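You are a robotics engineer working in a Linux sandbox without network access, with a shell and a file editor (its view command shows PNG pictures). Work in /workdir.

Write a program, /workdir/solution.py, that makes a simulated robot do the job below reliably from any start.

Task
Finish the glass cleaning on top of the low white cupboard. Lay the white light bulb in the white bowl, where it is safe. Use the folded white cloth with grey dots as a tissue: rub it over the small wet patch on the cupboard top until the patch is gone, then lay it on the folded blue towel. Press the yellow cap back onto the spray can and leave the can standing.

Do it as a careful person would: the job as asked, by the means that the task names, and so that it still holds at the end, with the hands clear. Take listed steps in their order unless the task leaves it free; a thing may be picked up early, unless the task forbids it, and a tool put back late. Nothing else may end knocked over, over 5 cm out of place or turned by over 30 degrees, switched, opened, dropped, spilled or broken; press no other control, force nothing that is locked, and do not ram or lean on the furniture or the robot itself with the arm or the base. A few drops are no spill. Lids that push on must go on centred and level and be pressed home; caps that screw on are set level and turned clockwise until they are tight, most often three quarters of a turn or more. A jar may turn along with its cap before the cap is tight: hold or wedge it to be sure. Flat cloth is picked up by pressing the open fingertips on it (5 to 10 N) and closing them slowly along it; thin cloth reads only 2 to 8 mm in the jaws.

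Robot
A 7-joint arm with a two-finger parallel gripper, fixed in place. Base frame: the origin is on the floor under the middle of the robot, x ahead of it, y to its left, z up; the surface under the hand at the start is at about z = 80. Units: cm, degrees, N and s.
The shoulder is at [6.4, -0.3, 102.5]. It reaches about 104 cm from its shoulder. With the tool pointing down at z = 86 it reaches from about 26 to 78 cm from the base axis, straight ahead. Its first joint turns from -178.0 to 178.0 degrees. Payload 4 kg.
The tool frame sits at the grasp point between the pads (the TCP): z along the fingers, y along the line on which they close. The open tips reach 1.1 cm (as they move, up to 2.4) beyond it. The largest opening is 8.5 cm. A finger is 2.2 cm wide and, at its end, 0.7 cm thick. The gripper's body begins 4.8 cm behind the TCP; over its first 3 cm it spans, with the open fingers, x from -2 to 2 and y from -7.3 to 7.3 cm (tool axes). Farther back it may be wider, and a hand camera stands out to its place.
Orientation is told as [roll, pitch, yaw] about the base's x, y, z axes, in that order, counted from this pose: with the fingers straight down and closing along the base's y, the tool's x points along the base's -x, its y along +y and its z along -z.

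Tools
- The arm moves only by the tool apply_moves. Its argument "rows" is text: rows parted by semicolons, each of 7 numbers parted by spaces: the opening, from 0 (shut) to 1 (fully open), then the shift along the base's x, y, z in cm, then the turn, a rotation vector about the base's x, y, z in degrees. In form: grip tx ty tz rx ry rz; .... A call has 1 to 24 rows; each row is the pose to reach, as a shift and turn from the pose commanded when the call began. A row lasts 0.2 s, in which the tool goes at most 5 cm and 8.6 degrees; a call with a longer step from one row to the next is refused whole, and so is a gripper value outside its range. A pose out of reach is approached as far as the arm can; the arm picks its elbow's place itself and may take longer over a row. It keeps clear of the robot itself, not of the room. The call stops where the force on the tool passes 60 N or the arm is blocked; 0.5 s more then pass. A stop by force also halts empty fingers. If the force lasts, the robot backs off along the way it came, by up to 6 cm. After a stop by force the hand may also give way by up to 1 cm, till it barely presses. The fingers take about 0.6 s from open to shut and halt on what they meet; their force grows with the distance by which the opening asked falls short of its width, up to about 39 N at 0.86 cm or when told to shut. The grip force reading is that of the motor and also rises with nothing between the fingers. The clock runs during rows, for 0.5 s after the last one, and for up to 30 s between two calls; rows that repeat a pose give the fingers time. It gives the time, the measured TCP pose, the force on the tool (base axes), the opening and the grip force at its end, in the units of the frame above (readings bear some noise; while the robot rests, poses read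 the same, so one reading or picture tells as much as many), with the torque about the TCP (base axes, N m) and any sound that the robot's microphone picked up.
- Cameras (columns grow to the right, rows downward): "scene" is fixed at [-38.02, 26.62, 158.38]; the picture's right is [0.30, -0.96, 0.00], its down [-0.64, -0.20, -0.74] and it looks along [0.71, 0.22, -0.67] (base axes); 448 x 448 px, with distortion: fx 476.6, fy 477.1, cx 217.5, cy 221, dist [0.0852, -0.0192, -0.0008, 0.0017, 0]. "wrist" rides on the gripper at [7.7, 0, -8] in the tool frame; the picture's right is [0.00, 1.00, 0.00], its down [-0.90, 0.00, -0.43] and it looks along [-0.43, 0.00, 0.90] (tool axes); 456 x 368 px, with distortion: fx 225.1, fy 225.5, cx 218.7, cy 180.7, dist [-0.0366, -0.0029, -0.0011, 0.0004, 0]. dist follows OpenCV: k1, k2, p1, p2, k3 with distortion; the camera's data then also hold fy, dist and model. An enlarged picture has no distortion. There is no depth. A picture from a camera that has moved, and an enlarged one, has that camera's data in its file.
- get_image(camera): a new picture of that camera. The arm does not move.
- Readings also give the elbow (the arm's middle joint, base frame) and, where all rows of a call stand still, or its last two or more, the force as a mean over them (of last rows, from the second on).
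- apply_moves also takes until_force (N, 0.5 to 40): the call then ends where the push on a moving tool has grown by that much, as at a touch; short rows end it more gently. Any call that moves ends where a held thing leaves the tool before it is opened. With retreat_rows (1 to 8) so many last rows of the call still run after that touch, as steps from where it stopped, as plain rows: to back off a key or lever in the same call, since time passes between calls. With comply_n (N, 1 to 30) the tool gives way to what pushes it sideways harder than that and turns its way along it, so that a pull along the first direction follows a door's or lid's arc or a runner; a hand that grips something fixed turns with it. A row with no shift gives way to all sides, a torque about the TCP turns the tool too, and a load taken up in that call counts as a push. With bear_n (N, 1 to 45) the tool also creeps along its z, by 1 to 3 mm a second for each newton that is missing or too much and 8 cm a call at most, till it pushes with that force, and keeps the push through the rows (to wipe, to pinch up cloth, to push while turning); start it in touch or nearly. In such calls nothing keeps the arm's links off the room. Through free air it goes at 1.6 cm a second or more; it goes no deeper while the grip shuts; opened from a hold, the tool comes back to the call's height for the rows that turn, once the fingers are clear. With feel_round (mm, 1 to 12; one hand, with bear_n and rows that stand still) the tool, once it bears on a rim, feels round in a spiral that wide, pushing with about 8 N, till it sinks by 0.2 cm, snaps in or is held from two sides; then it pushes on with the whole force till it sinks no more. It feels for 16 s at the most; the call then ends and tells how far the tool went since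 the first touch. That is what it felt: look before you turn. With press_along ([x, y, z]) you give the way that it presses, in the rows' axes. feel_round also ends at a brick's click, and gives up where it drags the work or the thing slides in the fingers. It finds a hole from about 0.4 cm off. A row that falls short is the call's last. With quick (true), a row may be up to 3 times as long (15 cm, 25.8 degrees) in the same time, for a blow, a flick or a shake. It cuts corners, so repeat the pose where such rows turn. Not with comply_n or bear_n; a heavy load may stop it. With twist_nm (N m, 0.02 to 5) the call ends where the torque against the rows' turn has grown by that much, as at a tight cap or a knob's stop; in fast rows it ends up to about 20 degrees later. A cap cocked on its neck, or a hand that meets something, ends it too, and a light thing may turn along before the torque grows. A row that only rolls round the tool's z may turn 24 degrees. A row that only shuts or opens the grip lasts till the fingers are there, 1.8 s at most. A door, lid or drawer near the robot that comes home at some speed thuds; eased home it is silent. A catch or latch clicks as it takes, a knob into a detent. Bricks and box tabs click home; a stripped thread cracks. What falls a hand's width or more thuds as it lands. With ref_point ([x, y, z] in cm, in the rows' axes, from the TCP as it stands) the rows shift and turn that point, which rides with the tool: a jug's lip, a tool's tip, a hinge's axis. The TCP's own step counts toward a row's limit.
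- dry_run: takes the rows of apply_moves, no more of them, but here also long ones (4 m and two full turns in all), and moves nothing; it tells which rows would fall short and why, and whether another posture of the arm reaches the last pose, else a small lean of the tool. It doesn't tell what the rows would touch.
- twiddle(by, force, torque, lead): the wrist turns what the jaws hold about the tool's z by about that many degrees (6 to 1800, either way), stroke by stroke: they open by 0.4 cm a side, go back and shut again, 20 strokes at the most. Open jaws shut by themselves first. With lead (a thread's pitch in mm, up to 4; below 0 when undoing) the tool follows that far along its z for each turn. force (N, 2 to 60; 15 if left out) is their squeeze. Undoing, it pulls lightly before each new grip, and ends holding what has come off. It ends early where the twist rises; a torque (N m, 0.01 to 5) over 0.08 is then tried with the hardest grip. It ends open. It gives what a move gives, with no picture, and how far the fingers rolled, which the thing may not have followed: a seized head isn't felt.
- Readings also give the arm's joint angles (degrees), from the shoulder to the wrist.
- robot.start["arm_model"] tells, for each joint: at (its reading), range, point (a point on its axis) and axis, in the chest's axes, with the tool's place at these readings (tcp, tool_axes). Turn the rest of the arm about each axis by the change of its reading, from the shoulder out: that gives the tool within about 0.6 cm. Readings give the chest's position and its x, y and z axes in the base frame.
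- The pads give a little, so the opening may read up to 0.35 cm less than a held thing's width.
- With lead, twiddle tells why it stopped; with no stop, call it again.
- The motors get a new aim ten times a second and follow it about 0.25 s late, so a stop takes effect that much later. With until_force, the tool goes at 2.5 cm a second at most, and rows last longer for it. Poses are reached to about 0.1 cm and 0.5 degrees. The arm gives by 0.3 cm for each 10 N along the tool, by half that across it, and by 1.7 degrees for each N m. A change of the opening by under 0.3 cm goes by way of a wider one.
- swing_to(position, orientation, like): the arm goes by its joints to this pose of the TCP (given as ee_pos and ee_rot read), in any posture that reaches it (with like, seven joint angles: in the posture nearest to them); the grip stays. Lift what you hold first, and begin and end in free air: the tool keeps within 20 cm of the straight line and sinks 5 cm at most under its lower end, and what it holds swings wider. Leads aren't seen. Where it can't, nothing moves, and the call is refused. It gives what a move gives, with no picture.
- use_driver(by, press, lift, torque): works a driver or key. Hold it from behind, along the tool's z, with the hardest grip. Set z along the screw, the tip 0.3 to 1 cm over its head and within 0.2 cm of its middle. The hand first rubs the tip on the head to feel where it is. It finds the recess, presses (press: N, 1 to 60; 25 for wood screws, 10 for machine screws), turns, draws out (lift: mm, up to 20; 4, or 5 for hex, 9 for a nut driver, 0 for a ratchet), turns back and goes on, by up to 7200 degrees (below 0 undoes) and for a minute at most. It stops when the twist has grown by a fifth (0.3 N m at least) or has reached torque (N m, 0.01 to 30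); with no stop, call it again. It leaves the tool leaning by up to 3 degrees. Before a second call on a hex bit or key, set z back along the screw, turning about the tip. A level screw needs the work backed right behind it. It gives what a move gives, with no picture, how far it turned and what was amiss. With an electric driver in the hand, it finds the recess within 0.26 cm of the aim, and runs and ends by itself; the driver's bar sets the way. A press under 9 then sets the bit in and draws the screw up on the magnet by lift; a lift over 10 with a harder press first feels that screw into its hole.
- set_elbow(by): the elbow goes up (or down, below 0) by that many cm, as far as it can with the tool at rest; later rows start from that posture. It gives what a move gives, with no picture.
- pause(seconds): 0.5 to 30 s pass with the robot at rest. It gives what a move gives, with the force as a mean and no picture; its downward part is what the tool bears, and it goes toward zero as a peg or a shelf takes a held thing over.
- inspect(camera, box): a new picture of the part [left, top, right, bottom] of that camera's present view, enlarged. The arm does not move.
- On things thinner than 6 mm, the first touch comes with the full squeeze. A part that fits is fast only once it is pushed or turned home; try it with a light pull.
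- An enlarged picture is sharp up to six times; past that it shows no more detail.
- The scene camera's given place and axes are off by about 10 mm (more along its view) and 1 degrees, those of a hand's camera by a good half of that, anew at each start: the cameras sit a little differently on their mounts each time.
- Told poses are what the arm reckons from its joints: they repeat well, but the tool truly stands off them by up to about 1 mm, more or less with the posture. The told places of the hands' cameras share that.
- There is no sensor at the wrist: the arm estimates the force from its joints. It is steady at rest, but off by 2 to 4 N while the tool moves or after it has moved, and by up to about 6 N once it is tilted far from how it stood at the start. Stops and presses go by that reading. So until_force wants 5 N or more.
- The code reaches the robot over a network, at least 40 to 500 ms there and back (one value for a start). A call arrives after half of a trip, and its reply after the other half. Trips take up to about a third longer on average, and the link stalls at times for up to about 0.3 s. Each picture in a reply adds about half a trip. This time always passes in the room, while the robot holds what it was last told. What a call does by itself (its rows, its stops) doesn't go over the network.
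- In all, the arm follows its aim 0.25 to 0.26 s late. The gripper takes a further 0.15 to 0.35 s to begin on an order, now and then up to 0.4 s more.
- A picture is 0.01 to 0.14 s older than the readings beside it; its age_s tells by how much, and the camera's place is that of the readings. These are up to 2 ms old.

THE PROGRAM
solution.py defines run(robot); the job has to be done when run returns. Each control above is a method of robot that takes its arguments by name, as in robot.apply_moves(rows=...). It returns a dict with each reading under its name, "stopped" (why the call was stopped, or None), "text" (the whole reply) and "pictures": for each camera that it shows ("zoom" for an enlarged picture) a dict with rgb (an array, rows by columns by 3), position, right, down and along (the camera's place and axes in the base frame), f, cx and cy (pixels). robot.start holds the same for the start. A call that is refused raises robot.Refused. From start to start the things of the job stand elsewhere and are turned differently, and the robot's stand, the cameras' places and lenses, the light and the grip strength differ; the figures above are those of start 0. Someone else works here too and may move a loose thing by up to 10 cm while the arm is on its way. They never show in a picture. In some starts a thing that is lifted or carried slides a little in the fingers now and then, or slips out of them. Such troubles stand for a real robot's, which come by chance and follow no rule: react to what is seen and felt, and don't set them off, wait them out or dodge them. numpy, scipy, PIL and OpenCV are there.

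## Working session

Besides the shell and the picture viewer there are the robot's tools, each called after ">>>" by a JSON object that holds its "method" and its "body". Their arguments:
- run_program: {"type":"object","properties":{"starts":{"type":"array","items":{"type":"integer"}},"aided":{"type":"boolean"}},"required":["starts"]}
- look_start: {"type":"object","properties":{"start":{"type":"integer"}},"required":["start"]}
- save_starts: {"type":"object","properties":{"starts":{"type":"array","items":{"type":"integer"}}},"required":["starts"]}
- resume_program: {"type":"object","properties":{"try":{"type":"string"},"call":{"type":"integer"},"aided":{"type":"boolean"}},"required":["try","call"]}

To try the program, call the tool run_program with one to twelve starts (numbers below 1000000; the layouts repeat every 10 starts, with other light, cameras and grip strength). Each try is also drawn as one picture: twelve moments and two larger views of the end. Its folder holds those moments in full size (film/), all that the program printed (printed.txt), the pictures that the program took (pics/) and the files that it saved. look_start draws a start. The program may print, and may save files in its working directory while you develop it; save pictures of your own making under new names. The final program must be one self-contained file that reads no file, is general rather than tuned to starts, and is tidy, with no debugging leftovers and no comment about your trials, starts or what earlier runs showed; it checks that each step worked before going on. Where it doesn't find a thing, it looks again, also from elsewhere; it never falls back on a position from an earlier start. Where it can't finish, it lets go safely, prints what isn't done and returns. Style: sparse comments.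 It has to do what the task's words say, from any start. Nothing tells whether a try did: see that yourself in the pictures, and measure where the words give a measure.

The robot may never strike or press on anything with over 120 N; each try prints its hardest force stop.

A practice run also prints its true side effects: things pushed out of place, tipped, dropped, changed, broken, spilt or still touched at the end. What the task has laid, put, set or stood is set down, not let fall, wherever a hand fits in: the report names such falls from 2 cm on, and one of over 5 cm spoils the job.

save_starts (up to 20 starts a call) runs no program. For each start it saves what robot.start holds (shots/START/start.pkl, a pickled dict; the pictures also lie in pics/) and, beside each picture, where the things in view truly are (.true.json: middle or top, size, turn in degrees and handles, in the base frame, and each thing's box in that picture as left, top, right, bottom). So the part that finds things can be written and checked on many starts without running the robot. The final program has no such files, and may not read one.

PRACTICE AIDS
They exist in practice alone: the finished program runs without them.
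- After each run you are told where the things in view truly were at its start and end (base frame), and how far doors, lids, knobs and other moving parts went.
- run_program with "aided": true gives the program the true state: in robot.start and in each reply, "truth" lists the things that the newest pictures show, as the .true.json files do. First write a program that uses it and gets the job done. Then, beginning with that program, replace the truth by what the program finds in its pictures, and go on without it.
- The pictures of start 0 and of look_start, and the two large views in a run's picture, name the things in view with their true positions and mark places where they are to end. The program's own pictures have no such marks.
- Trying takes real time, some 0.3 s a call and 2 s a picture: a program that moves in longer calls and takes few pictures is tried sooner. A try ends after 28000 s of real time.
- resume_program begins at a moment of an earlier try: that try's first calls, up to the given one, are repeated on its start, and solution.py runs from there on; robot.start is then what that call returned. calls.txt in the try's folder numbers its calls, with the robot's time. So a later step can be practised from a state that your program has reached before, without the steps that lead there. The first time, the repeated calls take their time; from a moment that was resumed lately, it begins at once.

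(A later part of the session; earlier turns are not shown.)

```bash
cd /workdir && cat dev/p2a_view.py dev/p2b_mount.py
```

```text
def blur(image, sigma):
    return cv2.GaussianBlur(image, (0, 0), sigma)


def dottedness(light, scale):
    """How thickly grey spots on white, a cm wide at this many pixels to the cm, lie round each pixel."""
    smooth = blur(light, 0.4 * scale)
    xx, xy, yy = (cv2.Sobel(smooth, -1, 2 - k, k) * scale ** 2 / 4 for k in range(3))
    hollow = (xx + yy) / 2 - np.hypot((xx - yy) / 2, xy)
    return blur(np.clip(hollow / 0.04 - 0.5, 0, 1) * (ndimage.minimum_filter(light, int(3 * scale)) > 0.4), scale)


def grain(light):
    """The direction of the edges round each pixel, as the cosine and sine of twice its angle, times its clearness."""
    x, y = cv2.Sobel(light, -1, 1, 0) / 8, cv2.Sobel(light, -1, 0, 1) / 8
    power = x * x + y * y
    power = blur(power, 1.2) + 2.0 * np.median(power) + 1e-5
    return blur(x * x - y * y, 1.2) / power, blur(2 * x * y, 1.2) / power


class View:
    """A picture of the wrist camera, white-balanced and split into the qualities that tell the things apart."""

    def __init__(self, picture, arm):
        self.picture, self.tool, self.width = picture, arm.pose, arm.width
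        rgb = blur(picture["rgb"].astype(np.float32), 0.7)
        rgb /= np.median(rgb[rgb[..., 2] >= np.median(rgb[..., 2])], 0) + 1e-3
        light, scale = rgb.mean(2), float(picture["f"] / (picture["position"][2] - TOP_Z))
        real, imaginary = grain(light)
        self.raw = {"light": light, "warm": rgb[..., 0] - rgb[..., 2],
                    "busy": blur(np.abs(light - blur(light, 2.0)), 2.0),
                    "dotted": dottedness(light, scale), "grain": real, "slant": imaginary}
        self.channels = self.raw
        self.remount(np.zeros(6))

    def remount(self, mount):
        """Corrects the camera's place by a shift and a turn about the TCP, both in the tool frame."""
        at, rot = self.tool
        twist = Rotation.from_rotvec(rot @ mount[3:], degrees=True).as_matrix()
        self.at = at + twist @ (self.picture["position"] - at) + rot @ mount[:3]
        self.axes = np.array([self.picture[side] for side in ("right", "down", "along")]) @ twist.T

    def hide(self, solid):
        """Takes what lies within the outline of these points out of sight."""
        mask = np.zeros(self.raw["light"].shape, np.uint8)
        cv2.fillConvexPoly(mask, cv2.convexHull(self.pixels(solid).astype(np.int32)), 1)
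        hidden = cv2.dilate(mask, np.ones((7, 7))) > 0
        self.channels = {name: np.where(hidden, np.float32("nan"), image) for name, image in self.channels.items()}

    def hide_fingers(self):
        for box, side in itertools.product(finger_boxes(self.width), (1, -1)):
            self.hide(self.tool[0] + (grid(*box).T * [1, side, 1]) @ self.tool[1].T)

    def pixels(self, p):
        picture = self.picture
        x, y, z = np.moveaxis(((p - self.at) @ self.axes.T).astype(np.float32), -1, 0)
        x, y = (np.clip(part / np.maximum(z, 0.1), -1.8, 1.8) for part in (x, y))
        k1, k2, p1, p2, k3 = map(float, picture.get("dist", np.zeros(5)))
        r2 = x * x + y * y
        scale = 1 + r2 * (k1 + r2 * (k2 + r2 * k3)) + 2 * p1 * y + 2 * p2 * x
        return np.stack([picture["cx"] + picture["f"] * (x * scale + p2 * r2),
                         picture["cy"] + picture.get("fy", picture["f"]) * (y * scale + p1 * r2)], -1)

    def sample(self, channel, p):
        """The channel where these points show; NaN where they are out of sight."""
        px = self.pixels(p).astype(np.float32)
        values = cv2.remap(self.channels[channel], px.reshape(-1, px.shape[-2], 2), None, cv2.INTER_LINEAR,
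                           borderValue=np.nan)
        return values.reshape(px.shape[:-1])

    def exceeds(self, channel, points, others, contrast):
        """From -1 to 1: how clearly the channel is higher at the points than at the others."""
        return np.tanh((self.sample(channel, points) - self.sample(channel, others)) / contrast)

    def edge(self, channel, points, offsets, contrast):
        return self.exceeds(channel, points - offsets, points + offsets, contrast)

    def outline(self, points, normals):
        """From -1 to 1: how clearly an edge or a line of any shade runs through the points, across their normals."""
        across = unit(self.pixels(points + 0.2 * normals) - self.pixels(points))
        x, y = across[..., 0], across[..., 1]
        return self.sample("grain", points) * (x * x - y * y) + self.sample("slant", points) * 2 * x * y


def agreement(evidence, share=0.7):
    """The mean of what is in sight, lessened where that is under the given share."""
    return np.nansum(evidence, -1) / np.maximum(np.isfinite(evidence).sum(-1), share * evidence.shape[-1])


def best_of(score, trials, reach, count=1):
    scores = [score(part, reach) for part in np.array_split(trials, len(trials) // 2000 + 1)]
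    return trials[np.argsort(-np.concatenate(scores))[:count]]


def climb(score, guess, spread, reaches, count=100):
    """Raises score(trials, reach) by drawing trials round the best ones, looking ever closer at the edges."""
    rng = np.random.default_rng(0)
    mean, shape = np.array(guess, float), np.diag(np.square(spread))
    for reach in reaches:
        best = best_of(score, np.vstack([mean, rng.multivariate_normal(mean, shape, count)]), reach, count // 8)
        shape = 0.3 * shape + 0.7 * (best - mean).T @ (best - mean) / len(best)
        mean = best.mean(0)
    return mean, score(mean[None], reaches[-1])[0]


def find_mount(views):
    """How the camera sits on the hand, from the outline of the open fingers, which is the same in all views."""
    view = copy.copy(views[0])
    view.channels = {"light": np.max([other.raw["light"] for other in views], 0)}
    view.remount(np.zeros(6))
    points = np.concatenate([np.linspace(a, b, count) for a, b, _, count in FINGER_EDGES])
    normals = np.concatenate([[normal] * count for _, _, normal, count in FINGER_EDGES])
    points, normals = (np.concatenate([half, half * [1, -1, 1]]) for half in (points, normals))
    at, rot = view.tool

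    def score(mounts, reach):
        seen = (points - mounts[:, None, :3]) @ Rotation.from_rotvec(mounts[:, 3:], degrees=True).as_matrix()
        evidence = -view.edge("light", at + seen @ rot.T, reach * normals @ rot.T, 0.7)
        return agreement(evidence, 1.0) - 0.0015 * (mounts[:, 3:] ** 2).sum(1)

    guess, = best_of(score, grid(*[np.arange(-2.0, 2.1, 0.25)] * 3, [0], [0], [0]).T, 0.2)
    return climb(score, guess, [0.2] * 3 + [0.6] * 3, [0.2] * 3 + [0.12] * 4 + [0.08] * 14, 400)


def find_top(views, shoulder):
    """The cupboard top, from its outline, which is lighter inside. Trials are its angle and the shoulder's u and v."""
    half = np.array([TOP_DEPTH, TOP_LENGTH, 0.0]) / 2
    outline, normals = rectangle(half, 14)

    def score(trials, reach):
        axes = np.swapaxes(turn(UP, trials[:, 0]), 1, 2)
        points = at_height(shoulder + (outline + half - np.pad(trials[:, None, 1:], [(0, 0), (0, 0), (0, 1)])) @ axes, TOP_Z)
        return agreement(np.hstack([view.edge("light", points, reach * normals @ axes, 0.15) for view in views]), 0.5)

    ahead = bearing(flat(views[0].at - shoulder))
    trials = grid(ahead + np.arange(-75.0, 76.0, 3.0), np.arange(-45.0, -8.0, 1.5), np.arange(0.0, 81.0, 2.0)).T
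    fits = [climb(score, guess, [1.5, 1.0, 1.5], [1.2] * 3 + [0.8] * 3 + [0.5] * 6) for guess in best_of(score, trials, 1.5, 6)]
    (turned, u, v), quality = max(fits, key=lambda fit: fit[1])
    return Top(shoulder - u * heading(turned) - v * heading(turned + 90.0), turned), quality
```

```bash
cd /workdir && cat dev/p2c_find.py
```

```text
# Each of the following gives the evidence for a thing at each of several places, turned along the axis beside it.

def turned_along(points, axis):
    return points[:, :1] * axis + points[:, 1:2] * np.cross(UP, axis)


def ridge(view, points, offsets, contrast):
    return np.mean([view.exceeds("light", points, points + side * offsets, contrast) for side in (1, -1)], 0)


def blue_signs(view, at, axis, reach):
    return np.tanh(-view.sample("warm", at + disc(7.5, 30) + 4.0 * UP) / 0.15)


def towel_signs(view, at, axis, reach):
    outline, normals = (turned_along(part, axis) for part in rectangle([11.0, 8.15], 9))
    return -view.edge("warm", at + outline + 4.0 * UP, (0.3 + reach) * normals, 0.15)


def cap_signs(view, at, axis, reach):
    """The cap shows its far edge at its top and its near edge at its foot."""
    outline = at + 2.72 * ring(24)
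    far = ((outline - view.at) * ring(24)).sum(-1, keepdims=True) > 0
    return view.edge("warm", outline + np.where(far, 2.55, -2.55) * UP, (0.1 + reach) * ring(24), 0.2)


def band_signs(view, at, axis, reach):
    """The yellow bands at the can's foot and shoulder, on the side toward the camera."""
    near = heading(bearing(view.at - at) + np.linspace(-80.0, 80.0, 11))
    wall = at + CAN_RADIUS * near
    foot = view.exceeds("warm", wall + 1.2 * UP - 0.3 * reach * near, wall + reach * near, 0.15)
    band = [view.exceeds("warm", wall + 16.1 * UP, wall + 16.1 * UP + side * (0.4 + reach) * (near - UP), 0.15)
            for side in (1, -1)]
    return np.concatenate([foot, np.minimum(*band)], -1)


def valve_signs(view, at, axis, reach):
    """From above: the dark groove between the white nozzle and the bright rim round it."""
    groove = at + 1.22 * ring(16) + 18.3 * UP
    rim = view.exceeds("light", groove + (0.2 + 0.3 * reach) * ring(16), groove, 0.25)
    nozzle = view.exceeds("light", at + 0.45 * ring(16) + 19.3 * UP, groove, 0.25)
    return np.minimum(rim, nozzle)


def bowl_signs(view, at, axis, reach):
    """The light rim, and the dark ring round the floor."""
    rim = ridge(view, at + 9.33 * ring(48) + 8.25 * UP, (0.2 + reach) * ring(48), 0.05)
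    return np.concatenate([rim, -ridge(view, at + 3.85 * ring(12) + 1.1 * UP, 0.7 * ring(12), 0.05)], -1)


def pattern_signs(view, at, axis, reach):
    return view.sample("dotted", at + disc(7.5, 40) + CLOTH_THICK * UP)


def cloth_signs(view, at, axis, reach):
    """The grey dots, the edges of the upper layer and the lower one, which stands out on one side."""
    at, axis = at + CLOTH_THICK * UP, axis @ turn(UP, 2.7).T
    lattice = 2.77 * grid(np.arange(-2.5, 3.0), np.arange(-2.0, 3.0), [0.0]).T + [-0.15, 1.1, 0.0]
    dots, inward = at + turned_along(lattice, axis), -np.sign(lattice[:, :1]) * axis
    darker = [view.exceeds("light", dots + 1.38 * side, dots, 0.05)
              for side in (inward, np.cross(UP, axis), np.cross(axis, UP))]
    outline, normals = rectangle([7.7, 7.2], 7)
    outline = np.vstack([outline + [0.05, 0.7, 0.0], np.linspace([-2.0, -7.3, -1.0], [5.5, -8.4, -1.0], 7)])
    edges = view.outline(at + turned_along(outline, axis), turned_along(np.vstack([normals, normals[-7:]]), axis))
    return np.concatenate([np.min(darker, 0), edges], -1)


def glass_edge(view, points, normals, reach):
    """Glass has a thin light rim with a shade outside it."""
    return (view.outline(points, normals) + view.edge("light", points, (0.05 + 0.4 * reach) * normals, 0.05)) / 2


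def globe_signs(view, at, axis, reach):
    first, second = cross_axes(unit(at - view.at))
    normals = ring(20)[:, :1] * first + ring(20)[:, 1:2] * second
    return glass_edge(view, at + (GLOBE + 0.13) * normals, normals, reach)


def bulb_signs(view, at, axis, reach):
    """The outline of the glass, and the thread, which is darker than the neck."""
    sight = unit(at - view.at)
    side = unit(np.cross(axis, sight))
    arc = heading(np.linspace(-90.0, 90.0, 15))
    dome = arc[:, :1] * np.cross(sight, side) + arc[:, 1:2] * side
    along = np.tile(np.linspace(-0.8, -4.7, 7), 2)[:, None]
    flank = np.repeat([1.0, -1.0], 7)[:, None] * side
    neck = at + along * axis + (np.interp(along, *BULB[::-1].T) + 0.17) * flank
    thread = at + np.tile(np.linspace(-6.1, -7.1, 7), 2)[:, None] * axis + 0.95 * flank
    return np.concatenate([glass_edge(view, at + (GLOBE + 0.13) * dome + 0.2 * arc[:, :1] ** 2 * axis, dome, reach),
                           glass_edge(view, neck, flank - 0.25 * axis, reach),
                           (view.exceeds("light", thread + 2.3 * axis, thread, 0.1)
                            + view.outline(thread + 0.35 * flank, flank)) / 2], -1)


def wet_signs(view, at, axis, reach):
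    """Water makes the top darker and bluer."""
    inner, outer = at + 1.6 * ring(16), at + 4.0 * ring(16)
    return np.minimum(view.exceeds("warm", outer, inner, 0.02), view.exceeds("light", outer, inner, 0.08))


# A rough test goes first for things that have a front. Share: how much of the thing has to be in sight.
Finder = namedtuple("Finder", "name signs rough step share least")
FINDERS = [Finder("cap", cap_signs, None, 0.6, 0.8, 0.6),
           Finder("can", band_signs, None, 0.5, 0.65, 0.55),
           Finder("can", valve_signs, None, 0.2, 1.0, 0.72),
           Finder("cloth", cloth_signs, pattern_signs, 0.6, 0.85, 0.5),
           Finder("towel", towel_signs, blue_signs, 1.5, 0.8, 0.6),
           Finder("bulb", bulb_signs, globe_signs, 0.4, 1.0, 0.55),
           Finder("bowl", bowl_signs, None, 0.5, 0.6, 0.36),
           Finder("patch", wet_signs, None, 0.6, 0.9, 0.7)]


def hull(name, thing):
    """Points round a thing, within whose outline it hides what is behind it."""
    if name in ("towel", "cloth"):
        half, height = (TOWEL_HALF - 0.5, 4.5) if name == "towel" else ([7.6, 7.6], CLOTH_THICK)
        foot = thing.at + turned_along(rectangle(half, 3)[0], thing.axis)
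        return np.concatenate([foot, foot + height * UP])
    profile = {"cap": [(-2.6, CAP_RADIUS), (2.6, CAP_RADIUS)], "bulb": BULB, "bowl": BOWL,
               "can": [(0.0, CAN_RADIUS), (CAN_SEAT, CAN_RADIUS), (CAN_HEIGHT, 1.0)]}[name]
    return revolved(thing.at, thing.axis if name in ("cap", "bulb") else UP, profile, 16)


def locate(view, world, finder, near=None):
    """Where the view best agrees with a thing, anywhere on the top or near a place; and how well it does."""
    def score(trials, reach, signs=finder.signs):
        at, axis = world.resting(finder.name, trials)
        return agreement(signs(view, at[:, None], axis[:, None], reach), finder.share)

    step = finder.step
    trials = world.top.place(*grid(np.arange(2.0, TOP_DEPTH - 2.0, step), np.arange(2.0, TOP_LENGTH - 2.0, step)), 0.0)
    if near is not None:
        trials = trials[norm(trials - flat(near)) < 14.0]
    if finder.rough:
        spots = best_of(lambda trials, reach: score(trials, reach, finder.rough), trials, step, 250)
        trials = (spots[:, None] + np.outer(np.arange(0.0, 360.0, 6.0), UP)).reshape(-1, 3)
    spread = np.array([step, step, 6.0 if finder.rough else 0.0]) / 2
    jitter = spread * np.random.default_rng(0).uniform(-1, 1, (12, 3))
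    trials = (best_of(score, trials, step, 100)[:, None] + jitter).reshape(-1, 3)
    trial, quality = climb(score, best_of(score, trials, 0.7 * step)[0], spread, step * np.linspace(0.7, 0.3, 7))
    at, axis = world.resting(finder.name, trial[None])
    return Thing(at[0], axis[0]), quality


def locate_held_cap(view, guess):
    """The centre of the level cap between the fingers, from the size and place of its outline."""
    def score(centres, reach):
        return agreement(cap_signs(view, centres[:, None], UP, reach - 0.1), 1.0)

    return climb(score, guess, [0.4, 0.4, 0.4], [0.8, 0.6, 0.5, 0.4, 0.3, 0.2] + [0.12] * 6)
```

```bash
cd /workdir && cat dev/p3_plan.py
```

```text
class Top:
    """The cupboard top: u runs from the front edge to the wall, v from the right end to the left."""

    def __init__(self, corner, angle):
        self.corner, self.angle = flat(corner), angle
        self.axes = np.array([heading(angle), heading(angle + 90.0), UP])

    def place(self, u, v, z=TOP_Z):
        return self.corner + np.stack(np.broadcast_arrays(u, v, z), -1) @ self.axes

    def local(self, p):
        return (p - self.corner) @ self.axes.T

    def margin(self, p):
        u, v = self.local(p)[..., 0], self.local(p)[..., 1]
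        return np.minimum(np.minimum(u, TOP_DEPTH - u), np.minimum(v, TOP_LENGTH - v))


def outside(*excess):
    """Signed distance from a box or a cylinder, given how far a point exceeds each of its bounds."""
    excess = np.stack(excess)
    return np.sqrt((np.maximum(excess, 0) ** 2).sum(0)) + np.minimum(excess.max(0), 0)


def distance_to(name, thing, p):
    d = p - thing.at
    r, z = norm(d[..., :2]), p[..., 2] - TOP_Z
    if name == "can":
        return outside(r - CAN_RADIUS, z - CAN_HEIGHT)
    if name == "cap":
        along = d @ thing.axis
        return outside(norm(d - along[..., None] * thing.axis) - CAP_RADIUS, np.abs(along) - CAP_HEIGHT / 2)
    if name == "bulb":
        along = np.clip(d @ thing.axis, -6.3, 0.0)
        return norm(d - along[..., None] * thing.axis) - np.interp(along, [-6.3, -4.0, 0.0], [1.4, 1.6, GLOBE])
    if name == "bowl":
        fine = np.linspace(0, len(BOWL) - 1, 21)
        wall = np.stack([np.interp(fine, np.arange(len(BOWL)), column) for column in BOWL.T], -1)
        gap = outside(r - BOWL_RADIUS, z - BOWL_HEIGHT)
        hollow = (r < BOWL[-1, 1]) & (z < 16) & (z > np.interp(r, BOWL[:, 1], BOWL[:, 0]))
        gap[hollow] = np.hypot(z[hollow, None] - wall[:, 0], r[hollow, None] - wall[:, 1]).min(-1)
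        return gap
    half, height = (TOWEL_HALF, TOWEL_HEIGHT) if name == "towel" else ((CLOTH_HALF, CLOTH_HALF), CLOTH_THICK)
    across = np.cross(UP, thing.axis)
    return outside(np.abs(d @ thing.axis) - half[0], np.abs(d @ across) - half[1], z - height)


class World:
    """Where things were last seen, and how near a pose of the hand comes to them."""

    def __init__(self, start):
        model = start["arm_model"]
        joints = np.array(model["point"]) + start["chest position"]
        self.shoulder = joints[1]
        self.upper_arm, self.forearm = norm(joints[3] - joints[1]), norm(joints[5] - joints[3])
        self.hand = norm(np.array(model["tcp"]) - model["point"][5])
        self.top = None
        self.things = {}
        self.rng = np.random.default_rng(0)

    def outward(self, p):
        return bearing(p - self.shoulder)

    def resting(self, name, trials):
        """The place and axis that a thing has when it rests at each (x, y, bearing), on whatever is there."""
        at, axis = at_height(trials, TOP_Z), heading(trials[:, 2])

        def over(other, within):
            return other in self.things and norm(flat(at - self.things[other].at)) < within

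        if name in ("cloth", "bulb", "cap"):
            at[:, 2] += TOWEL_HEIGHT * over("towel", 9.0)
        if name == "cap":
            at[:, 2] += CAP_HEIGHT / 2 + CAN_SEAT * over("can", 2.5)
            return at, 0.0 * axis + UP
        if name == "bulb":
            in_bowl = over("bowl", 7.0)
            at[:, 2] += GLOBE + 1.1 * in_bowl
            axis = unit(axis + np.outer(np.tan(np.radians(BULB_SLOPE - 8.0 * in_bowl)), UP))
        return at, axis

    def gaps(self, at, rot, shape, skip=()):
        """The least distance from each obstacle, for each of several poses."""
        p = at[:, None] + shape @ np.swapaxes(rot, 1, 2)
        gaps = {"robot": outside(norm((p - self.shoulder)[..., :2]) - 10.0, p[..., 2] - 110.0)}
        if self.top is None:
            gaps["top"] = p[..., 2] - TOP_Z - CAN_HEIGHT
        else:
            u, v, z = np.moveaxis(self.top.local(p), -1, 0)
            middle = np.abs(v - TOP_LENGTH / 2)
            gaps["top"] = outside(-u, middle - TOP_LENGTH / 2, z - TOP_Z)
            gaps["handles"] = outside(-u - 4.5, middle - 8.0, z - TOP_Z + 5.0)
            gaps["wall"] = np.minimum(TOP_DEPTH + 0.8 - u, TOP_LENGTH + 16.0 - v)
            gaps["rack"] = outside(-u, v + 2.0, z - TOP_Z - 4.0)
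            for name, thing in self.things.items():
                if name not in skip and name != "patch":
                    gaps[name] = distance_to(name, thing, p)
        return {name: gap.min(1) for name, gap in gaps.items() if name not in skip}

    def clearance(self, at, rot, shape, skip=()):
        return np.min(list(self.gaps(at, rot, shape, skip).values()), 0)

    def spare(self, at, rot):
        """Room left, roughly in cm, in the arm's reach, in its wrist joints and from the mast, with the elbow up."""
        fingers = rot[..., 2]
        wrist = at - self.hand * fingers
        length, along = norm(wrist - self.shoulder), unit(wrist - self.shoulder)
        lift = unit(UP - along * along[..., 2:])
        cosine = np.clip((self.forearm ** 2 + length ** 2 - self.upper_arm ** 2) / (2 * self.forearm * length), -1, 1)
        forearm = along * cosine[..., None] - lift * np.sqrt(1 - cosine ** 2)[..., None]
        elbow, hinge = wrist - self.forearm * forearm, unit(np.cross(fingers, forearm))
        twist, bend, roll = angle(hinge, np.cross(along, lift)), angle(forearm, fingers), angle(hinge, rot[..., 1])
        links = np.array([a + part * (b - a) for a, b in ((self.shoulder, elbow), (elbow, wrist), (wrist, at))
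                          for part in (0.25, 0.5, 0.75, 1.0)])
        head = np.maximum(np.abs(links - MAST_HEAD) - [0.0, 4.5, 0.0], 0)
        return np.min([self.upper_arm + self.forearm - 1.0 - length, length - 26.5,
                       norm(flat(wrist - self.shoulder)) - 15.0,
                       norm(flat(links - MAST)).min(0) - 9.5, norm(head).min(0) - 13.5,
                       (112.0 - bend) / 4, (bend - 10.0) / 4, (150.0 - roll) / 4, (150.0 - twist) / 4], 0)

    def route(self, start, goal, shape, skip, keep_low, room):
        """A short clear way from one pose to another, by a search over scattered way points; None if none is found."""
        ends = np.array([start[0], goal[0]]), np.array([start[1], goal[1]])
        end_gaps = self.gaps(*ends, shape, skip)
        least_spare = min(0.5, self.spare(*ends).min() - 0.3)

        def clear(at, rot):
            slack = 0.15 * norm(at[:, None] - ends[0]) - 0.15
            gaps = self.gaps(at, rot, shape, skip)
            fine = [gaps[name] >= np.minimum(room, (end_gaps[name] + slack).min(1)) for name in gaps]
            return np.all(fine, 0) & (self.spare(at, rot) >= least_spare)

        def passable(a, b):
            at, rot = trace([a, b], 2.0, 7.0)
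            return all(clear(at[k::3], rot[k::3]).all() for k in range(min(3, len(at))))

        if passable(start, goal):
            return [start, goal]
        rng = self.rng
        part = rng.uniform(-0.4, 1.4, 700).clip(0, 1)
        at, rot = between(start, goal, part)
        at += rng.uniform([-1, -1, -0.1], [1, 1, 1], at.shape) * rng.choice([5.0, 10.0, 17.0, 28.0], (len(at), 1))
        keep = np.flatnonzero(clear(at, rot))[:200]
        poses = [start, goal, *zip(at[keep], rot[keep])]
        at = np.array([pose[0] for pose in poses])
        cost = norm(at[:, None] - at) + 0.5 * keep_low * np.abs(at[:, None, 2] - at[:, 2]) + 2.0
        queue, reached = [(0.0, 0.0, [0])], set()
        for _ in range(900):
            while queue and queue[0][2][-1] in reached:
                heapq.heappop(queue)
            if not queue:
                break
            _, spent, path = heapq.heappop(queue)
            last = path[-1]
            if last and not passable(poses[path[-2]], poses[last]):
                continue
            if last == 1:
                return [poses[k] for k in path]
            reached.add(last)
            for k, total in enumerate(spent + cost[last]):
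                detour = 0.02 * cost[last, k] ** 2 * (k != 1)
                heapq.heappush(queue, (total + detour + 1.5 * cost[k, 1] * (k != 1), total, path + [k]))
        return None


class Arm:
    def __init__(self, robot):
        self.robot = robot
        self.opening = 1.0
        self.heard = ""
        self.take(robot.start)

    def take(self, reply):
        self.reply = reply
        self.at = np.array(reply["ee_pos"], float)
        self.rot = Rotation.from_euler("xyz", reply["ee_rot"], degrees=True).as_matrix() @ TOOL_DOWN
        self.width = reply["gripper_width"]
        self.force = np.array(reply["wrist_force"], float)
        self.heard += str(reply.get("heard") or "")
        return reply["stopped"]

    @property
    def pose(self):
        return self.at, self.rot

    def send(self, at, rot, openings=None, **options):
        """Passes through the given poses; returns why the robot stopped, if it did."""
        openings = np.full(len(at), self.opening) if openings is None else openings
        origin = self.pose
        for first in range(0, len(at), 24):
            part = slice(first, first + 24)
            turns = Rotation.from_matrix(rot[part] @ origin[1].T).as_rotvec(degrees=True)
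            rows = np.column_stack([openings[part], at[part] - origin[0], turns])
            text = "; ".join(" ".join(f"{value:.3f}" for value in row) for row in rows)
            self.opening = float(rows[-1, 0])
            stopped = self.take(self.robot.apply_moves(rows=text, **options))
            if stopped:
                return stopped
            origin = at[part][-1], rot[part][-1]
        return None

    def follow(self, way, step=3.0, degrees=7.0, **options):
        at, rot = trace(way, step, degrees)
        return self.send(np.concatenate([at, at[-1:]]), np.concatenate([rot, rot[-1:]]), **options)

    def reaches(self, at, rot, within=1.0):
        return norm(self.at - at) < within and angle_between(self.rot, rot) < 4.0

    def swing(self, at, rot, like):
        orientation = Rotation.from_matrix(rot @ TOOL_DOWN.T).as_euler("xyz", degrees=True)
        return self.take(self.robot.swing_to(position=at.tolist(), orientation=orientation.tolist(), like=like))

    def wound_up(self):
        _, _, swivel, _, twist, bend, roll = self.reply["joint angles"]
        return bend < 0 or max(abs(swivel), abs(twist), abs(roll)) > 120

    def raise_elbow(self):
        return self.take(self.robot.set_elbow(by=30.0))

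    def line(self, at, rot=None, step=2.0, **options):
        return self.follow([self.pose, (at, self.rot if rot is None else rot)], step, **options)

    def hold(self, rows, openings=None, **options):
        return self.send(np.array([self.at] * rows), np.array([self.rot] * rows), openings, **options)

    def grip(self, width, rows=1):
        openings = np.linspace(self.opening, np.clip(width / OPEN, 0, 1), rows + 1)[1:]
        return self.hold(rows + 1, np.append(openings, openings[-1]))
```

```bash
cd /workdir && cat dev/p4_job.py; cat dev/aided.py dev/aided_job.py
```

```text
class Job:
    def __init__(self, robot):
        self.robot = robot
        self.arm = Arm(robot)
        self.world = World(robot.start)
        self.things = self.world.things

    # Moving and looking

    def travel(self, at, rot, load=None, skip=(), step=4.0, keep_low=0.0):
        arm = self.arm
        shape = hand_points(max(arm.width, arm.opening * OPEN) if load is None else arm.width)
        if load is not None:
            shape = np.concatenate([shape, load])
        for _ in range(3):
            ways = (self.world.route(arm.pose, (at, rot), shape, skip, keep_low, room) for room in (2.5, 1.8, 1.0))
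            way = next(filter(None, ways), None)
            stopped = way and arm.follow(way, step)
            if arm.reaches(at, rot):
                return
            if stopped and (load is not None or "left the tool" not in stopped):
                raise Failure(stopped)
            if load is None:
                self.look_out(self.world.outward(at))
            else:
                arm.raise_elbow()
        raise Failure("the arm does not get there")

    def swing(self, at, rot, wrist):
        """Goes by the joints, high above the things, into the elbow-up posture with about these wrist angles."""
        self.withdraw(max(HIGH - self.arm.at[2], 0.0) * UP)
        toward = float(self.world.outward(at - self.world.hand * rot[:, 2]))
        self.arm.swing(at, rot, [toward, 10.0, 0.0, 100.0, *wrist])

    def look_out(self, toward):
        """Unwinds the arm, with the wrist camera looking down from high up."""
        rot = leaning(toward, 26.0)
        camera = at_height(self.world.shoulder + 51.0 * heading(toward), TOP_Z + 47.0)
        self.swing(camera - rot @ CAMERA_AT, rot, WRIST_DOWN)

    def choose(self, cost, at, rot, shape, room, skip=(), moves=(((0.0, 0.0, 0.0), 0.0),)):
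        """The cheapest of the poses that is within reach and clear after each move (shift, turn about the vertical)."""
        shifts, turns = np.array([move[0] for move in moves]), turn(UP, np.array([move[1] for move in moves]))
        at, rot = at[:, None] + shifts, turns @ rot[:, None]
        fine = self.world.spare(at, rot).min(1) > 0.6
        for k in np.flatnonzero(fine)[np.argsort(cost[fine], kind="stable")]:
            if self.world.clearance(at[k], rot[k], shape, skip).min() >= room:
                return k
        raise Failure("found no pose that is clear and within reach")

    def pose_above(self, target, height, side=0.0):
        """Has the wrist camera over a point, with the point well clear of the fingers in its picture."""
        back, tilt, swing, extra = grid([4, 8, 12, 17, 23, 30], [20, 28, 36, 44, 52], [0, -20, 20, -40, 40], [0, 4, 9])
        toward = self.world.outward(target) + swing + side
        rot = leaning(toward, tilt)
        at = target + (height + extra)[:, None] * UP - back[:, None] * heading(toward) - rot @ CAMERA_AT
        above_centre = np.degrees(np.arctan2(back, height + extra)) - (tilt - 25.6)
        cost = back + extra + 0.15 * np.abs(swing) + 0.5 * np.abs(above_centre - 10.0)
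        k = self.choose(cost, at, rot, hand_points(OPEN), 3.0)
        return at[k], rot[k]

    def go_above(self, target, height, side=0.0):
        if self.arm.wound_up():
            self.look_out(self.world.outward(target))
        self.travel(*self.pose_above(target, height, side))

    def find(self, name, height=26.0):
        """Looks at a thing from above where it was last seen, then from elsewhere."""
        for side in (0.0, -35.0, 35.0):
            if name in self.things:
                self.go_above(self.things[name].at, height, side)
                if self.look(name):
                    return self.things[name]
            self.survey()
        raise Failure(f"cannot find the {name}")

    def survey(self):
        spots = self.world.top.place(20.0, np.array([24.0, 58.0]))
        for spot in sorted(spots, key=lambda spot: norm(spot - self.arm.at)):
            self.go_above(spot, 42.0)
            self.look()

    def begin(self):
        self.find_top()
        self.survey()

    def approach(self, name, plan, tolerance):
        """Goes to the stand-off pose of a plan until the thing is seen from there where the plan had it."""
        for _ in range(5):
            before = self.things[name]
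            at, rot, back, width = plan()
            if abs(self.arm.width - width) > 0.3:
                self.arm.grip(width)
            self.travel(at + back, rot)
            if not self.look(name):
                self.find(name)
            elif norm(self.things[name].at - before.at) < tolerance and self.things[name].axis @ before.axis > 0.98:
                return at + self.things[name].at - before.at, rot, back, width
        raise Failure(f"the {name} is not where it was seen")

    def close_in(self, at, rot):
        for _ in range(2):
            self.arm.line(at, rot, 0.5, until_force=8.0)
            if self.arm.reaches(at, rot, 0.4):
                return
        if not self.arm.reaches(at, rot, 0.8):
            raise Failure("the hand met something")

    def withdraw(self, shift):
        """A short straight move of the empty hand, which letting go of a thing may interrupt."""
        goal = self.arm.at + shift, self.arm.rot
        for _ in range(3):
            if "left the tool" not in (self.arm.line(*goal) or ""):
                return

    # The bulb

    def plan_bulb_grip(self):
        bulb, world = self.things["bulb"], self.world
        swing, tilt, spin = grid([0, -15, 15, -30, 30, -50, 50, -75, 75], np.arange(0, 61, 5), np.arange(-120, 121, 10))
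        rot = leaning(world.outward(bulb.at) + swing, tilt, spin)
        skew = np.degrees(np.arcsin(np.abs(rot[:, :, 1] @ bulb.axis)))
        keep = (skew < 24.0) & (world.spare(bulb.at, rot) > 0.8)
        rot, cost = rot[keep], (0.02 * skew + 0.0005 * tilt ** 2 + 0.003 * np.abs(spin))[keep]
        best = None
        for short, width in ((0.2, OPEN), (0.6, OPEN), (0.2, 7.4), (0.6, 7.4)):
            at = bulb.at - short * rot[:, :, 2]
            gaps = world.gaps(at, rot, np.concatenate([hand_points(width), hand_points(2 * GLOBE)]), ("bulb",))
            under = gaps.pop("top")
            room = np.min(list(gaps.values()), 0)
            score = np.minimum(room, 2.0) + 1.5 * np.minimum(under, 0.7) - cost - 0.5 * short - 0.4 * (OPEN - width)
            score[(room < 0.4) | (under < 0.15)] = -np.inf
            for k in np.argsort(-score)[:25]:
                if np.isinf(score[k]) or best and score[k] <= best[0]:
                    break
                back = -10.0 * rot[k, :, 2]
                way = at[k] + np.array([0.3, 0.6, 1.0])[:, None] * back
                clear = world.clearance(way, rot[[k] * 3], hand_points(width), ("bulb",))
                if (clear > [0.5, 1.0, 1.5]).all() and world.spare(way, rot[k]).min() > 0.6:
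                    best = score[k], (at[k], rot[k], back, width)
        if best is None:
            raise Failure("found no way to grip the bulb")
        return best[1]

    def plan_bulb_rest(self, centre, axis):
        """A pose that rests the held bulb in the bowl; its centre and axis are given in the tool frame."""
        bowl, world = self.things["bowl"], self.world
        swing, tilt, spin = grid(np.arange(-90, 91, 15), np.arange(0, 49, 8), np.arange(-120, 121, 15))
        rot = leaning(world.outward(bowl.at) + swing, tilt, spin)
        slope = np.degrees(np.arcsin((rot @ axis)[:, 2]))
        keep = np.abs(slope - 5.0) < max(16.0, np.abs(slope - 5.0).min() + 5.0)
        rot, tilt, slope = rot[keep], tilt[keep], slope[keep]
        at = bowl.at + 1.7 * unit(flat(rot @ axis)) - rot @ centre
        body = at[:, None] + revolved(centre, axis, BULB, 12) @ np.swapaxes(rot, 1, 2) - bowl.at
        at[:, 2] += (np.interp(norm(body[..., :2]), BOWL[:, 1], BOWL[:, 0]) - body[..., 2]).max(1)
        room = world.clearance(at, rot, hand_points(7.2), ("bulb",))
        turning = np.array([angle_between(r, self.arm.rot) for r in rot])
        cost = 0.02 * np.abs(slope - 5.0) + 0.004 * turning - np.minimum(room, 1.6)
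        k = self.choose(cost, at, rot, hand_points(7.2), 0.3, ("bulb",), lifts(0, 5, 10))
        return at[k], rot[k]

    def bulb_in_bowl(self):
        return norm(flat(self.things["bulb"].at - self.things["bowl"].at)) < 6.0

    def stow_bulb(self):
        arm = self.arm
        self.find("bulb", 22.0)
        if self.bulb_in_bowl():
            return
        at, rot, back, _ = self.approach("bulb", self.plan_bulb_grip, 0.6)
        bulb = self.things["bulb"]
        arm.follow([arm.pose, (at + 0.4 * back, rot)], 2.0)
        self.close_in(at, rot)
        arm.grip(2 * GLOBE - 0.9, 3)
        if not 5.0 < arm.width < 6.2:
            raise Failure("missed the bulb")
        centre = (bulb.at - arm.at) @ arm.rot * [1, 0, 1]
        axis = bulb.axis @ arm.rot
        load = revolved(centre, axis, BULB)
        arm.line(arm.at + 1.5 * UP + 0.1 * back, step=0.7)
        for _ in range(4):
            bowl = self.things["bowl"]
            at, rot = self.plan_bulb_rest(centre, axis)
            self.travel(at + 9.0 * UP, rot, load, ("bulb",), 2.5, 1.0)
            self.look("bowl")
            if norm(self.things["bowl"].at - bowl.at) < 1.0:
                break
        at = at + self.things["bowl"].at - bowl.at
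        arm.line(at + 2.0 * UP, rot)
        arm.line(at - 0.5 * UP, rot, 0.3, until_force=5.0)
        arm.grip(7.2, 2)
        self.things["bulb"] = Thing(arm.at + arm.rot @ centre, arm.rot @ axis)
        arm.line(arm.at + 9.0 * UP)
        arm.grip(OPEN)
        self.find("bulb", 22.0)
        if not self.bulb_in_bowl():
            raise Failure("the bulb is not in the bowl")

    # The cloth

    def cloth_room(self, centres, yaws):
        """How far the cloth, lying at each of these places, stays from the other things."""
        outline = rectangle([CLOTH_HALF] * 2, 7)[0] + 1.0 * UP
        return self.world.clearance(at_height(centres, TOP_Z), turn(UP, yaws), outline, ("cloth", "top", "handles"))

    def press_cloth(self, spot, strokes, step, spin=0.0):
        """Bears on the cloth with both fingertips in line with the first stroke, and makes the strokes."""
        arm, width = self.arm, 5.6
        side, tilt, flip = grid([-90, 90, -60, 60, -120, 120], [0, 12, 24, 36], [0, 180])
        rot = leaning(bearing(strokes[0]) + side - spin / 2, tilt, flip)
        lift = finger_reach(width) * np.cos(np.radians(tilt)) + 1.1 * np.sin(np.radians(tilt))
        at = at_height(spot, TOP_Z + CLOTH_THICK) + lift[:, None] * UP
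        cost = tilt + np.abs(np.abs(side) - 90) + 0.05 * np.array([angle_between(r, arm.rot) for r in rot])
        moves = [(4.0 * UP, 0.0), (0.0 * UP, 0.0)] + [(stroke, spin) for stroke in strokes]
        k = self.choose(cost, at, rot, hand_points(width), 1.2, ("cloth",), moves)
        at, rot = at[k], rot[k]
        arm.opening = width / OPEN
        self.travel(at + 3.0 * UP, rot)
        arm.line(at + 0.4 * UP, rot, 1.0)
        pressing = dict(bear_n=9.0, press_along=[0, 0, -1])
        arm.hold(6, **pressing)
        path, rots = trace([(arm.at + shift, turn(UP, by) @ rot) for shift, by in moves[1:]], step, 4.0)
        done = 0
        for _ in range(len(path) // 24 + 4):
            part = slice(done, done + 24)
            stopped = arm.send(at_height(path[part], arm.at[2]), rots[part], **pressing)
            if stopped and "left the tool" not in stopped:
                break
            done += int(re.search(r"row (\d+)", stopped + " row 24")[1]) if stopped else 24
            if done >= len(path):
                break
        self.withdraw(4.0 * UP)
        arm.opening = 1.0

    def drag_cloth(self, goal, yaw=None):
        """One drag toward a place, round what is in the way. The cloth lags behind the fingers."""
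        cloth, top = self.things["cloth"], self.world.top
        now = bearing(cloth.axis)
        spin = 0.0 if yaw is None else askew(yaw - now)
        start, end = (cloth.at, turn(UP, now)), (at_height(goal, cloth.at[2]), turn(UP, now + spin))
        best = None
        for via in [None, *top.place(*grid(np.arange(6.0, 31.0, 3.0), np.arange(38.0, 73.0, 4.0)), cloth.at[2])]:
            way = [start, end] if via is None else [start, (via, start[1]), end]
            at, rot = trace(way, 2.0, 10.0)
            cost = norm(np.diff([pose[0] for pose in way], axis=0)).sum() + 3.0 * len(way)
            cost += 10.0 * np.maximum(1.2 - self.cloth_room(at, bearing(rot[:, :, 0])), 0).sum()
            if (best is None or cost < best[0]) and (via is None or norm(via - cloth.at) > 4.0):
                best = cost, way
        target, spin = best[1][1][0], spin * (len(best[1]) == 2)
        length, along = min(norm(target - cloth.at), 18.0), unit(target - cloth.at)
        stroke = 1.2 * length + 0.3
        behind = min(max(0.1 * stroke, stroke + 5.0 - self.distance_to_edge(cloth.at, along)), 3.5)
        self.press_cloth(cloth.at - behind * along, [stroke * along], 0.5, 1.3 * spin)
        self.things["cloth"] = Thing(cloth.at + length * along, heading(now + spin))

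    def distance_to_edge(self, start, along):
        steps = np.arange(0.0, 100.0, 0.25)
        return steps[np.argmax(self.world.top.margin(start + steps[:, None] * along) < 0)]

    def slide_cloth(self, goal, tolerance):
        for _ in range(6):
            cloth = self.find("cloth", 28.0)
            if norm(flat(goal - cloth.at)) < tolerance:
                return cloth
            self.drag_cloth(goal)
        raise Failure("the cloth does not follow")

    def rub(self, patch):
        """Rubs the cloth to and fro over the patch, where and how it has the most room."""
        top, yaw = self.world.top, bearing(self.things["cloth"].axis)
        u, v, way = grid(np.arange(-4, 5), np.arange(-4, 5), top.angle + np.array([90, 60, 120, 30, 150, 0]))
        centres, along = patch.at + np.outer(u, top.axes[0]) + np.outer(v, top.axes[1]), 4.0 * heading(way)
        room = np.min([self.cloth_room(centres + side * along, np.full(len(u), yaw)) for side in (-1, 1)], 0)
        room = np.min([room, top.margin(centres + along) - 4.0, top.margin(centres - along) - 4.0], 0)
        k = np.argmin(np.hypot(u, v) - 3.0 * np.minimum(room, 2.5))
        cloth = self.slide_cloth(centres[k], 2.0)
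        self.press_cloth((cloth.at + patch.at) / 2, [along[k], -along[k]] * 4 + [0.0 * UP], 0.9)

    def wipe(self):
        top = self.world.top
        patch = self.find("patch", 28.0)
        for _ in range(4):
            self.rub(patch)
            aside = top.place(*grid(np.arange(7.0, 30.0, 2.0), np.arange(20.0, 72.0, 2.0)))
            aside = aside[norm(flat(aside - patch.at)) > 17.0]
            room = self.cloth_room(aside, np.full(len(aside), bearing(self.things["cloth"].axis)))
            cost = norm(aside - patch.at) + 0.5 * norm(aside - self.edge_spot()[0]) - 5.0 * np.minimum(room, 2.5)
            self.slide_cloth(aside[np.argmin(cost)], 3.5)
            self.go_above(patch.at, 28.0)
            if not self.look("patch"):
                return
        raise Failure("the patch does not go away")

    def edge_spot(self):
        """Where and how the cloth has a corner standing out over the front edge."""
        top = self.world.top
        return top.place(4.2, 67.0), top.angle + 65.0

    def plan_cloth_grip(self, cloth):
        """A nearly level grip along the front edge on the corner that stands out; None if there is none."""
        top, world = self.world.top, self.world
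        centre = top.local(cloth.at)
        u, v, swing, tilt = grid(np.arange(-3.6, -1.9, 0.4), centre[1] + np.arange(-9.0, 3.0, 0.75),
                                 [75, 82, 89], [64, 70, 76])
        at, rot = top.place(u, v, TOP_Z + 1.3), leaning(top.angle + swing, tilt, 90.0)
        pad = at[:, None] + grid([-1.1, 1.1], [0.0], [-0.6, 2.2]).T @ np.swapaxes(rot, 1, 2) - cloth.at
        inside = CLOTH_HALF - np.abs(pad @ np.array([cloth.axis, np.cross(UP, cloth.axis)]).T).max((1, 2))
        sweep = np.concatenate([hand_points(CLOTH_GAP), hand_points(2.0)])
        palm = sweep[sweep[:, 2] < -4.0]
        fine = (inside > 0.3) & (world.gaps(at, rot, palm)["cloth"] > 0.5)
        at, rot, cost = at[fine], rot[fine], (-np.minimum(inside, 1.6) - 0.02 * tilt)[fine]
        cost -= 1.5 * np.minimum(world.gaps(at, rot, sweep)["top"], 1.0) + 0.2 * np.minimum(world.spare(at, rot), 3.0)
        inward = top.axes[0]
        moves = [(10.0 * UP - 5.0 * inward, 24.0), (-7.5 * inward, 15.0), (0.0 * UP, 0.0)]
        try:
            k = self.choose(cost, at, rot, sweep, 0.6, ("cloth",), moves)
        except Failure:
            return None
        return [(at[k] + shift, turn(UP, by) @ rot[k]) for shift, by in moves]

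    def take_cloth(self):
        arm, top = self.arm, self.world.top
        for _ in range(8):
            cloth = self.find("cloth", 28.0)
            grip = self.plan_cloth_grip(cloth) if top.margin(cloth.at) < 8.0 else None
            if grip:
                break
            self.drag_cloth(*self.edge_spot())
        else:
            raise Failure("the cloth does not come to the edge")
        arm.opening = CLOTH_GAP / OPEN
        self.swing(at_height(grip[0][0], HIGH), grip[0][1], WRIST_LEVEL)
        arm.follow([arm.pose, *grip[:2]])
        self.close_in(*grip[2])
        arm.grip(0.0, 3)
        if not 1.2 < arm.width < 4.5:
            raise Failure("missed the cloth")
        return flat(cloth.at - arm.at)

    def plan_drape(self, gripped, spread):
        """The last pose of laying the cloth on the towel, and the way in which the cloth lies from the hand."""
        towel = self.things["towel"]
        swing = np.arange(-90.0, 91.0, 10.0)
        rot, ahead = turn(UP, swing) @ gripped, turn(UP, swing) @ spread
        at = at_height(towel.at, TOP_Z + TOWEL_HEIGHT + 3.5) - ahead
        cost = -np.abs(unit(ahead) @ towel.axis) - 0.1 * np.minimum(self.world.spare(at, rot), 4.0)
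        k = self.choose(cost, at, rot, hand_points(3.6), 1.0, ("cloth", "towel"), lifts(0, DRAPE))
        return at[k], rot[k], unit(ahead[k])

    def lay_cloth(self):
        arm, top = self.arm, self.world.top
        self.find("towel", 32.0)
        spread = self.take_cloth()
        gripped, inward = arm.rot, unit(spread)
        hanging = grid([-2, 4, 10], [-9, -4, 0, 4, 9], [0, -7, -CLOTH_HANG]).T
        load = hanging @ np.array([inward, np.cross(UP, inward), UP]) @ gripped
        arm.follow([arm.pose, (arm.at + 5.0 * UP + 1.0 * inward, gripped),
                    (arm.at + (CLOTH_HANG + 2.0) * UP + 7.0 * top.axes[0], gripped)], 1.5)
        at, rot, ahead = self.plan_drape(gripped, spread)
        self.travel(at + DRAPE * UP + 7.0 * ahead, rot, load, ("cloth",), 2.5, 1.0)
        self.look("towel")
        arm.follow([arm.pose, (at + 8.0 * UP + 6.5 * ahead, rot), (at + 1.0 * UP, rot)], 1.0)
        self.look("drape")
        arm.line(at - 1.5 * UP, rot, 0.3, until_force=5.0)
        arm.line(arm.at + 0.8 * UP)
        arm.grip(3.6)
        self.look("drape")
        self.withdraw(-7.0 * unit(ahead + flat(rot[:, 2])) + 1.0 * UP)
        self.things["cloth"] = Thing(at_height(self.things["towel"].at, TOP_Z + TOWEL_HEIGHT), ahead)
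        self.withdraw(6.0 * UP)
        arm.opening = 1.0
        self.find("cloth", 28.0)

    # The cap

    def plan_cap_grip(self):
        cap, can, world = self.things["cap"], self.things["can"], self.world
        shape = hand_points(OPEN)
        for tilt in (30.0, 36.0, 24.0, 42.0):
            swing, spin = grid([0, -15, 15, -30, 30, -50, 50, -70, 70], [0])
            try:
                self.plan_cap_seat(leaning(0.0, tilt), np.zeros(3))
                rot = leaning(world.outward(cap.at) + swing, tilt)
                at = np.array([cap.at + 0.3 * UP] * len(rot))
                cost = 0.01 * np.abs(swing) - np.minimum(world.clearance(at, rot, shape, ("cap", "top")), 2.5)
                k = self.choose(cost, at, rot, shape, 0.5, ("cap",), lifts(0, 4, 10))
                return at[k], rot[k], 6.0 * UP - 5.0 * rot[k, :, 2], OPEN
            except Failure:
                continue
        raise Failure("found no way to grip the cap")

    def plan_cap_seat(self, gripped, centre):
        """The pose that has the cap on the can, for a cap at this place in the tool, level as it was gripped."""
        can = self.things["can"]
        swing = np.array([0.0, -15, 15, -30, 30, -50, 50])
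        rot = turn(UP, self.world.outward(can.at) + swing - bearing(gripped[:, 0])) @ gripped
        at = at_height(can.at, TOP_Z + CAN_SEAT + CAP_HEIGHT / 2) - rot @ centre
        k = self.choose(np.abs(swing), at, rot, hand_points(OPEN), 1.0, ("cap", "can"), lifts(0, 5))
        return at[k], rot[k]

    def fit_cap(self):
        arm = self.arm
        self.find("cap", 22.0)
        at, rot, back, _ = self.approach("cap", self.plan_cap_grip, 0.6)
        cap = self.things["cap"]
        arm.line(at + 0.3 * back, rot)
        self.close_in(at, rot)
        arm.grip(2 * CAP_RADIUS - 1.1, 2)
        if not 5.2 < arm.width < 6.0:
            raise Failure("missed the cap")
        gripped, centre = arm.rot, (cap.at - arm.at) @ arm.rot * [1, 0, 1]
        load = revolved(centre, gripped[2], [(-2.6, CAP_RADIUS), (2.6, CAP_RADIUS)])
        self.look("cap")
        arm.line(arm.at + 2.0 * UP, step=1.0)
        for _ in range(4):
            can = self.things["can"]
            at, rot = self.plan_cap_seat(gripped, centre)
            self.travel(at + 5.0 * UP - 7.0 * unit(flat(rot[:, 0])), rot, load, ("cap",), 2.5)
            self.look("can")
            if norm(self.things["can"].at - can.at) < 1.5:
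                break
        at, rot = self.plan_cap_seat(gripped, centre)
        arm.line(at + 4.5 * UP, rot)
        arm.line(at + 2.5 * UP, rot, 1.0)
        arm.heard = ""
        arm.line(at - 1.0 * UP, rot, 0.3, until_force=6.0)
        arm.line(arm.at - 2.5 * UP, step=0.15, until_force=15.0)
        snapped = "snap" in arm.heard
        arm.line(arm.at + 0.8 * UP)
        arm.grip(OPEN)
        self.things["cap"] = Thing(arm.at + arm.rot @ centre, UP)
        arm.line(arm.at + 4.0 * UP - 6.0 * arm.rot[:, 2])
        self.look("cap")
        if not snapped:
            raise Failure("the cap did not snap on")


import pickle, time, traceback
class Thing:
    def __init__(self, at, axis=UP):
        self.at, self.axis = np.array(at, float), np.array(axis, float)
NAMES = {'light bulb':'bulb','serving bowl':'bowl','folded cleaning cloth':'cloth','folded hand towel':'towel','furniture polish can':'can','lid':'cap'}
class Spy:
    def __init__(s, robot):
        s.r=robot; s.start=robot.start; s.Refused=robot.Refused; s.log=[]; s.calls=[]; s.tr={}; s.last=robot.start; s.tag=''; s.n=0; s.note(robot.start)
    def note(s, r):
        for t in r.get('truth') or []:
            if t['name'] in NAMES:
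                n=NAMES[t['name']]; o=s.tr.get(n)
                if o and norm(np.array(o['centre'])-t['centre'])>0.6 and norm(np.array(o['centre'])-s.last['ee_pos'])>13 and norm(np.array(t['centre'])-s.last['ee_pos'])>13:
                    print('  MOVED',n,o['centre'],o['yaw'],'->',t['centre'],t['yaw'],t['tilt'],'call',s.n,'hand',s.last['ee_pos'])
                s.tr[n]=t
    def __getattr__(s, name):
        def call(**kw):
            r=getattr(s.r,name)(**kw); s.n+=1
            if 'ee_pos' in r: s.last=r
            s.note(r)
            s.calls.append(dict(n=s.n,name=name,kw=kw,r={k:v for k,v in r.items() if k!='pictures'},tr=dict(s.tr)))
            if r.get('heard') or (r['stopped'] and 'as much as was asked' not in r['stopped'] and not('left the tool' in r['stopped'] and r['gripper_width']>5.5 and r['grip_force']<6)) or any('out of reach' in k for k in r): print('  call',s.n,r.get('heard'),(r['stopped'] or '')[:60],r.get('ee_pos'),[v for k,v in r.items() if 'out of reach' in k] or '')
            for pic in r['pictures'].values():
                s.log.append(dict(tag=s.tag,pic=pic,n=s.n,pos=np.array(s.last['ee_pos']),ee_rot=s.last['ee_rot'],w=s.last['gripper_width'],tr=dict(s.tr),truth=r.get('truth')))
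            return r
        return call
    def save(s):
        pickle.dump(dict(start=s.start,log=s.log,calls=s.calls),open('log.pkl','wb'))
def true_thing(n,t):
    c=np.array(t['centre'])
    if n=='bulb':
        h=heading(t['yaw']); return Thing(c+2.15*h, h*np.cos(np.radians(14))+UP*np.sin(np.radians(14)))
    if n=='cap': return Thing(c)
    if n in('can','bowl'): return Thing(at_height(c,80))
    return Thing(at_height(c,80 if n=='towel' else c[2]-1),heading(t['yaw']))
def true_top(tr):
    A=tr['towel']['yaw']+180; b=np.array(tr['bowl']['centre'])
    return Top(b-33.2*heading(A)-15*heading(A+90),A)
class Aided(Job):
    rubs=0
    def find_top(self):
        top=true_top(self.robot.tr)
        pic=self.robot.start['pictures']['scene']; aim=pic['position']+pic['along']*(80-pic['position'][2])/pic['along'][2]
        self.look_out(self.world.outward(aim))
        self.robot.tag='first'; self.robot.get_image(camera='wrist')
        self.world.top=top
        self.things['patch']=Thing(top.place(14.5,66))
    def rub(self,patch):
        self.rubs+=1; Job.rub(self,patch)
    def look(self,name=None):
        r=self.robot; r.tag=name or 'survey'
        if name=='drape':
            r.inspect(camera='scene',box=boxat(r.start['pictures']['scene'],self.things['towel'].at+6*UP,110)); return True
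        pic=r.get_image(camera='wrist')['pictures']['wrist']
        for n,t in r.tr.items(): self.things[n]=true_thing(n,t)
        if 'cap' not in self.things: self.things['cap']=Thing(self.world.top.place(32,36,82.6))
        if name in('bulb','cap','can'):
            th=self.things[name]; c=th.at-2.2*th.axis*(name=='bulb')+15*UP*(name=='can')
            z=(c-pic['position'])@pic['along']
            r.tag=name+'_zoom'; r.inspect(camera='wrist',box=boxat(pic,c,min(150,pic['f']*8/z)))
        return not(name=='patch' and self.rubs)
def boxat(pic,c,hw):
    d=c-pic['position']; z=d@pic['along']; u=pic['cx']+pic['f']*(d@pic['right'])/z; v=pic['cy']+pic['f']*(d@pic['down'])/z
    h,w=pic['rgb'].shape[:2]; u=np.clip(u,hw,w-hw); v=np.clip(v,hw,h-hw)
    return [int(u-hw),int(v-hw),int(u+hw),int(v+hw)]
def run(robot):
    robot=Spy(robot); job=Aided(robot)
    try:
        job.begin()
        for step in STEPS:
            try:
                getattr(job,step)(); print(step,'ok; call',robot.n,'t',robot.last['clock'])
            except Failure as e:
                print(step,'FAILED',e,'call',robot.n,job.arm.at,job.arm.width); traceback.print_exc(limit=-3)
                job.arm.grip(OPEN); job.arm.line(job.arm.at+6*UP-6*job.arm.rot[:,2])
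        top=job.world.top
        print({n:(top.local(np.array(t['centre'])).round(1).tolist(),t['tilt']) for n,t in robot.tr.items()})
    finally:
        robot.save()
STEPS=['stow_bulb','wipe','lay_cloth','fit_cap']
```

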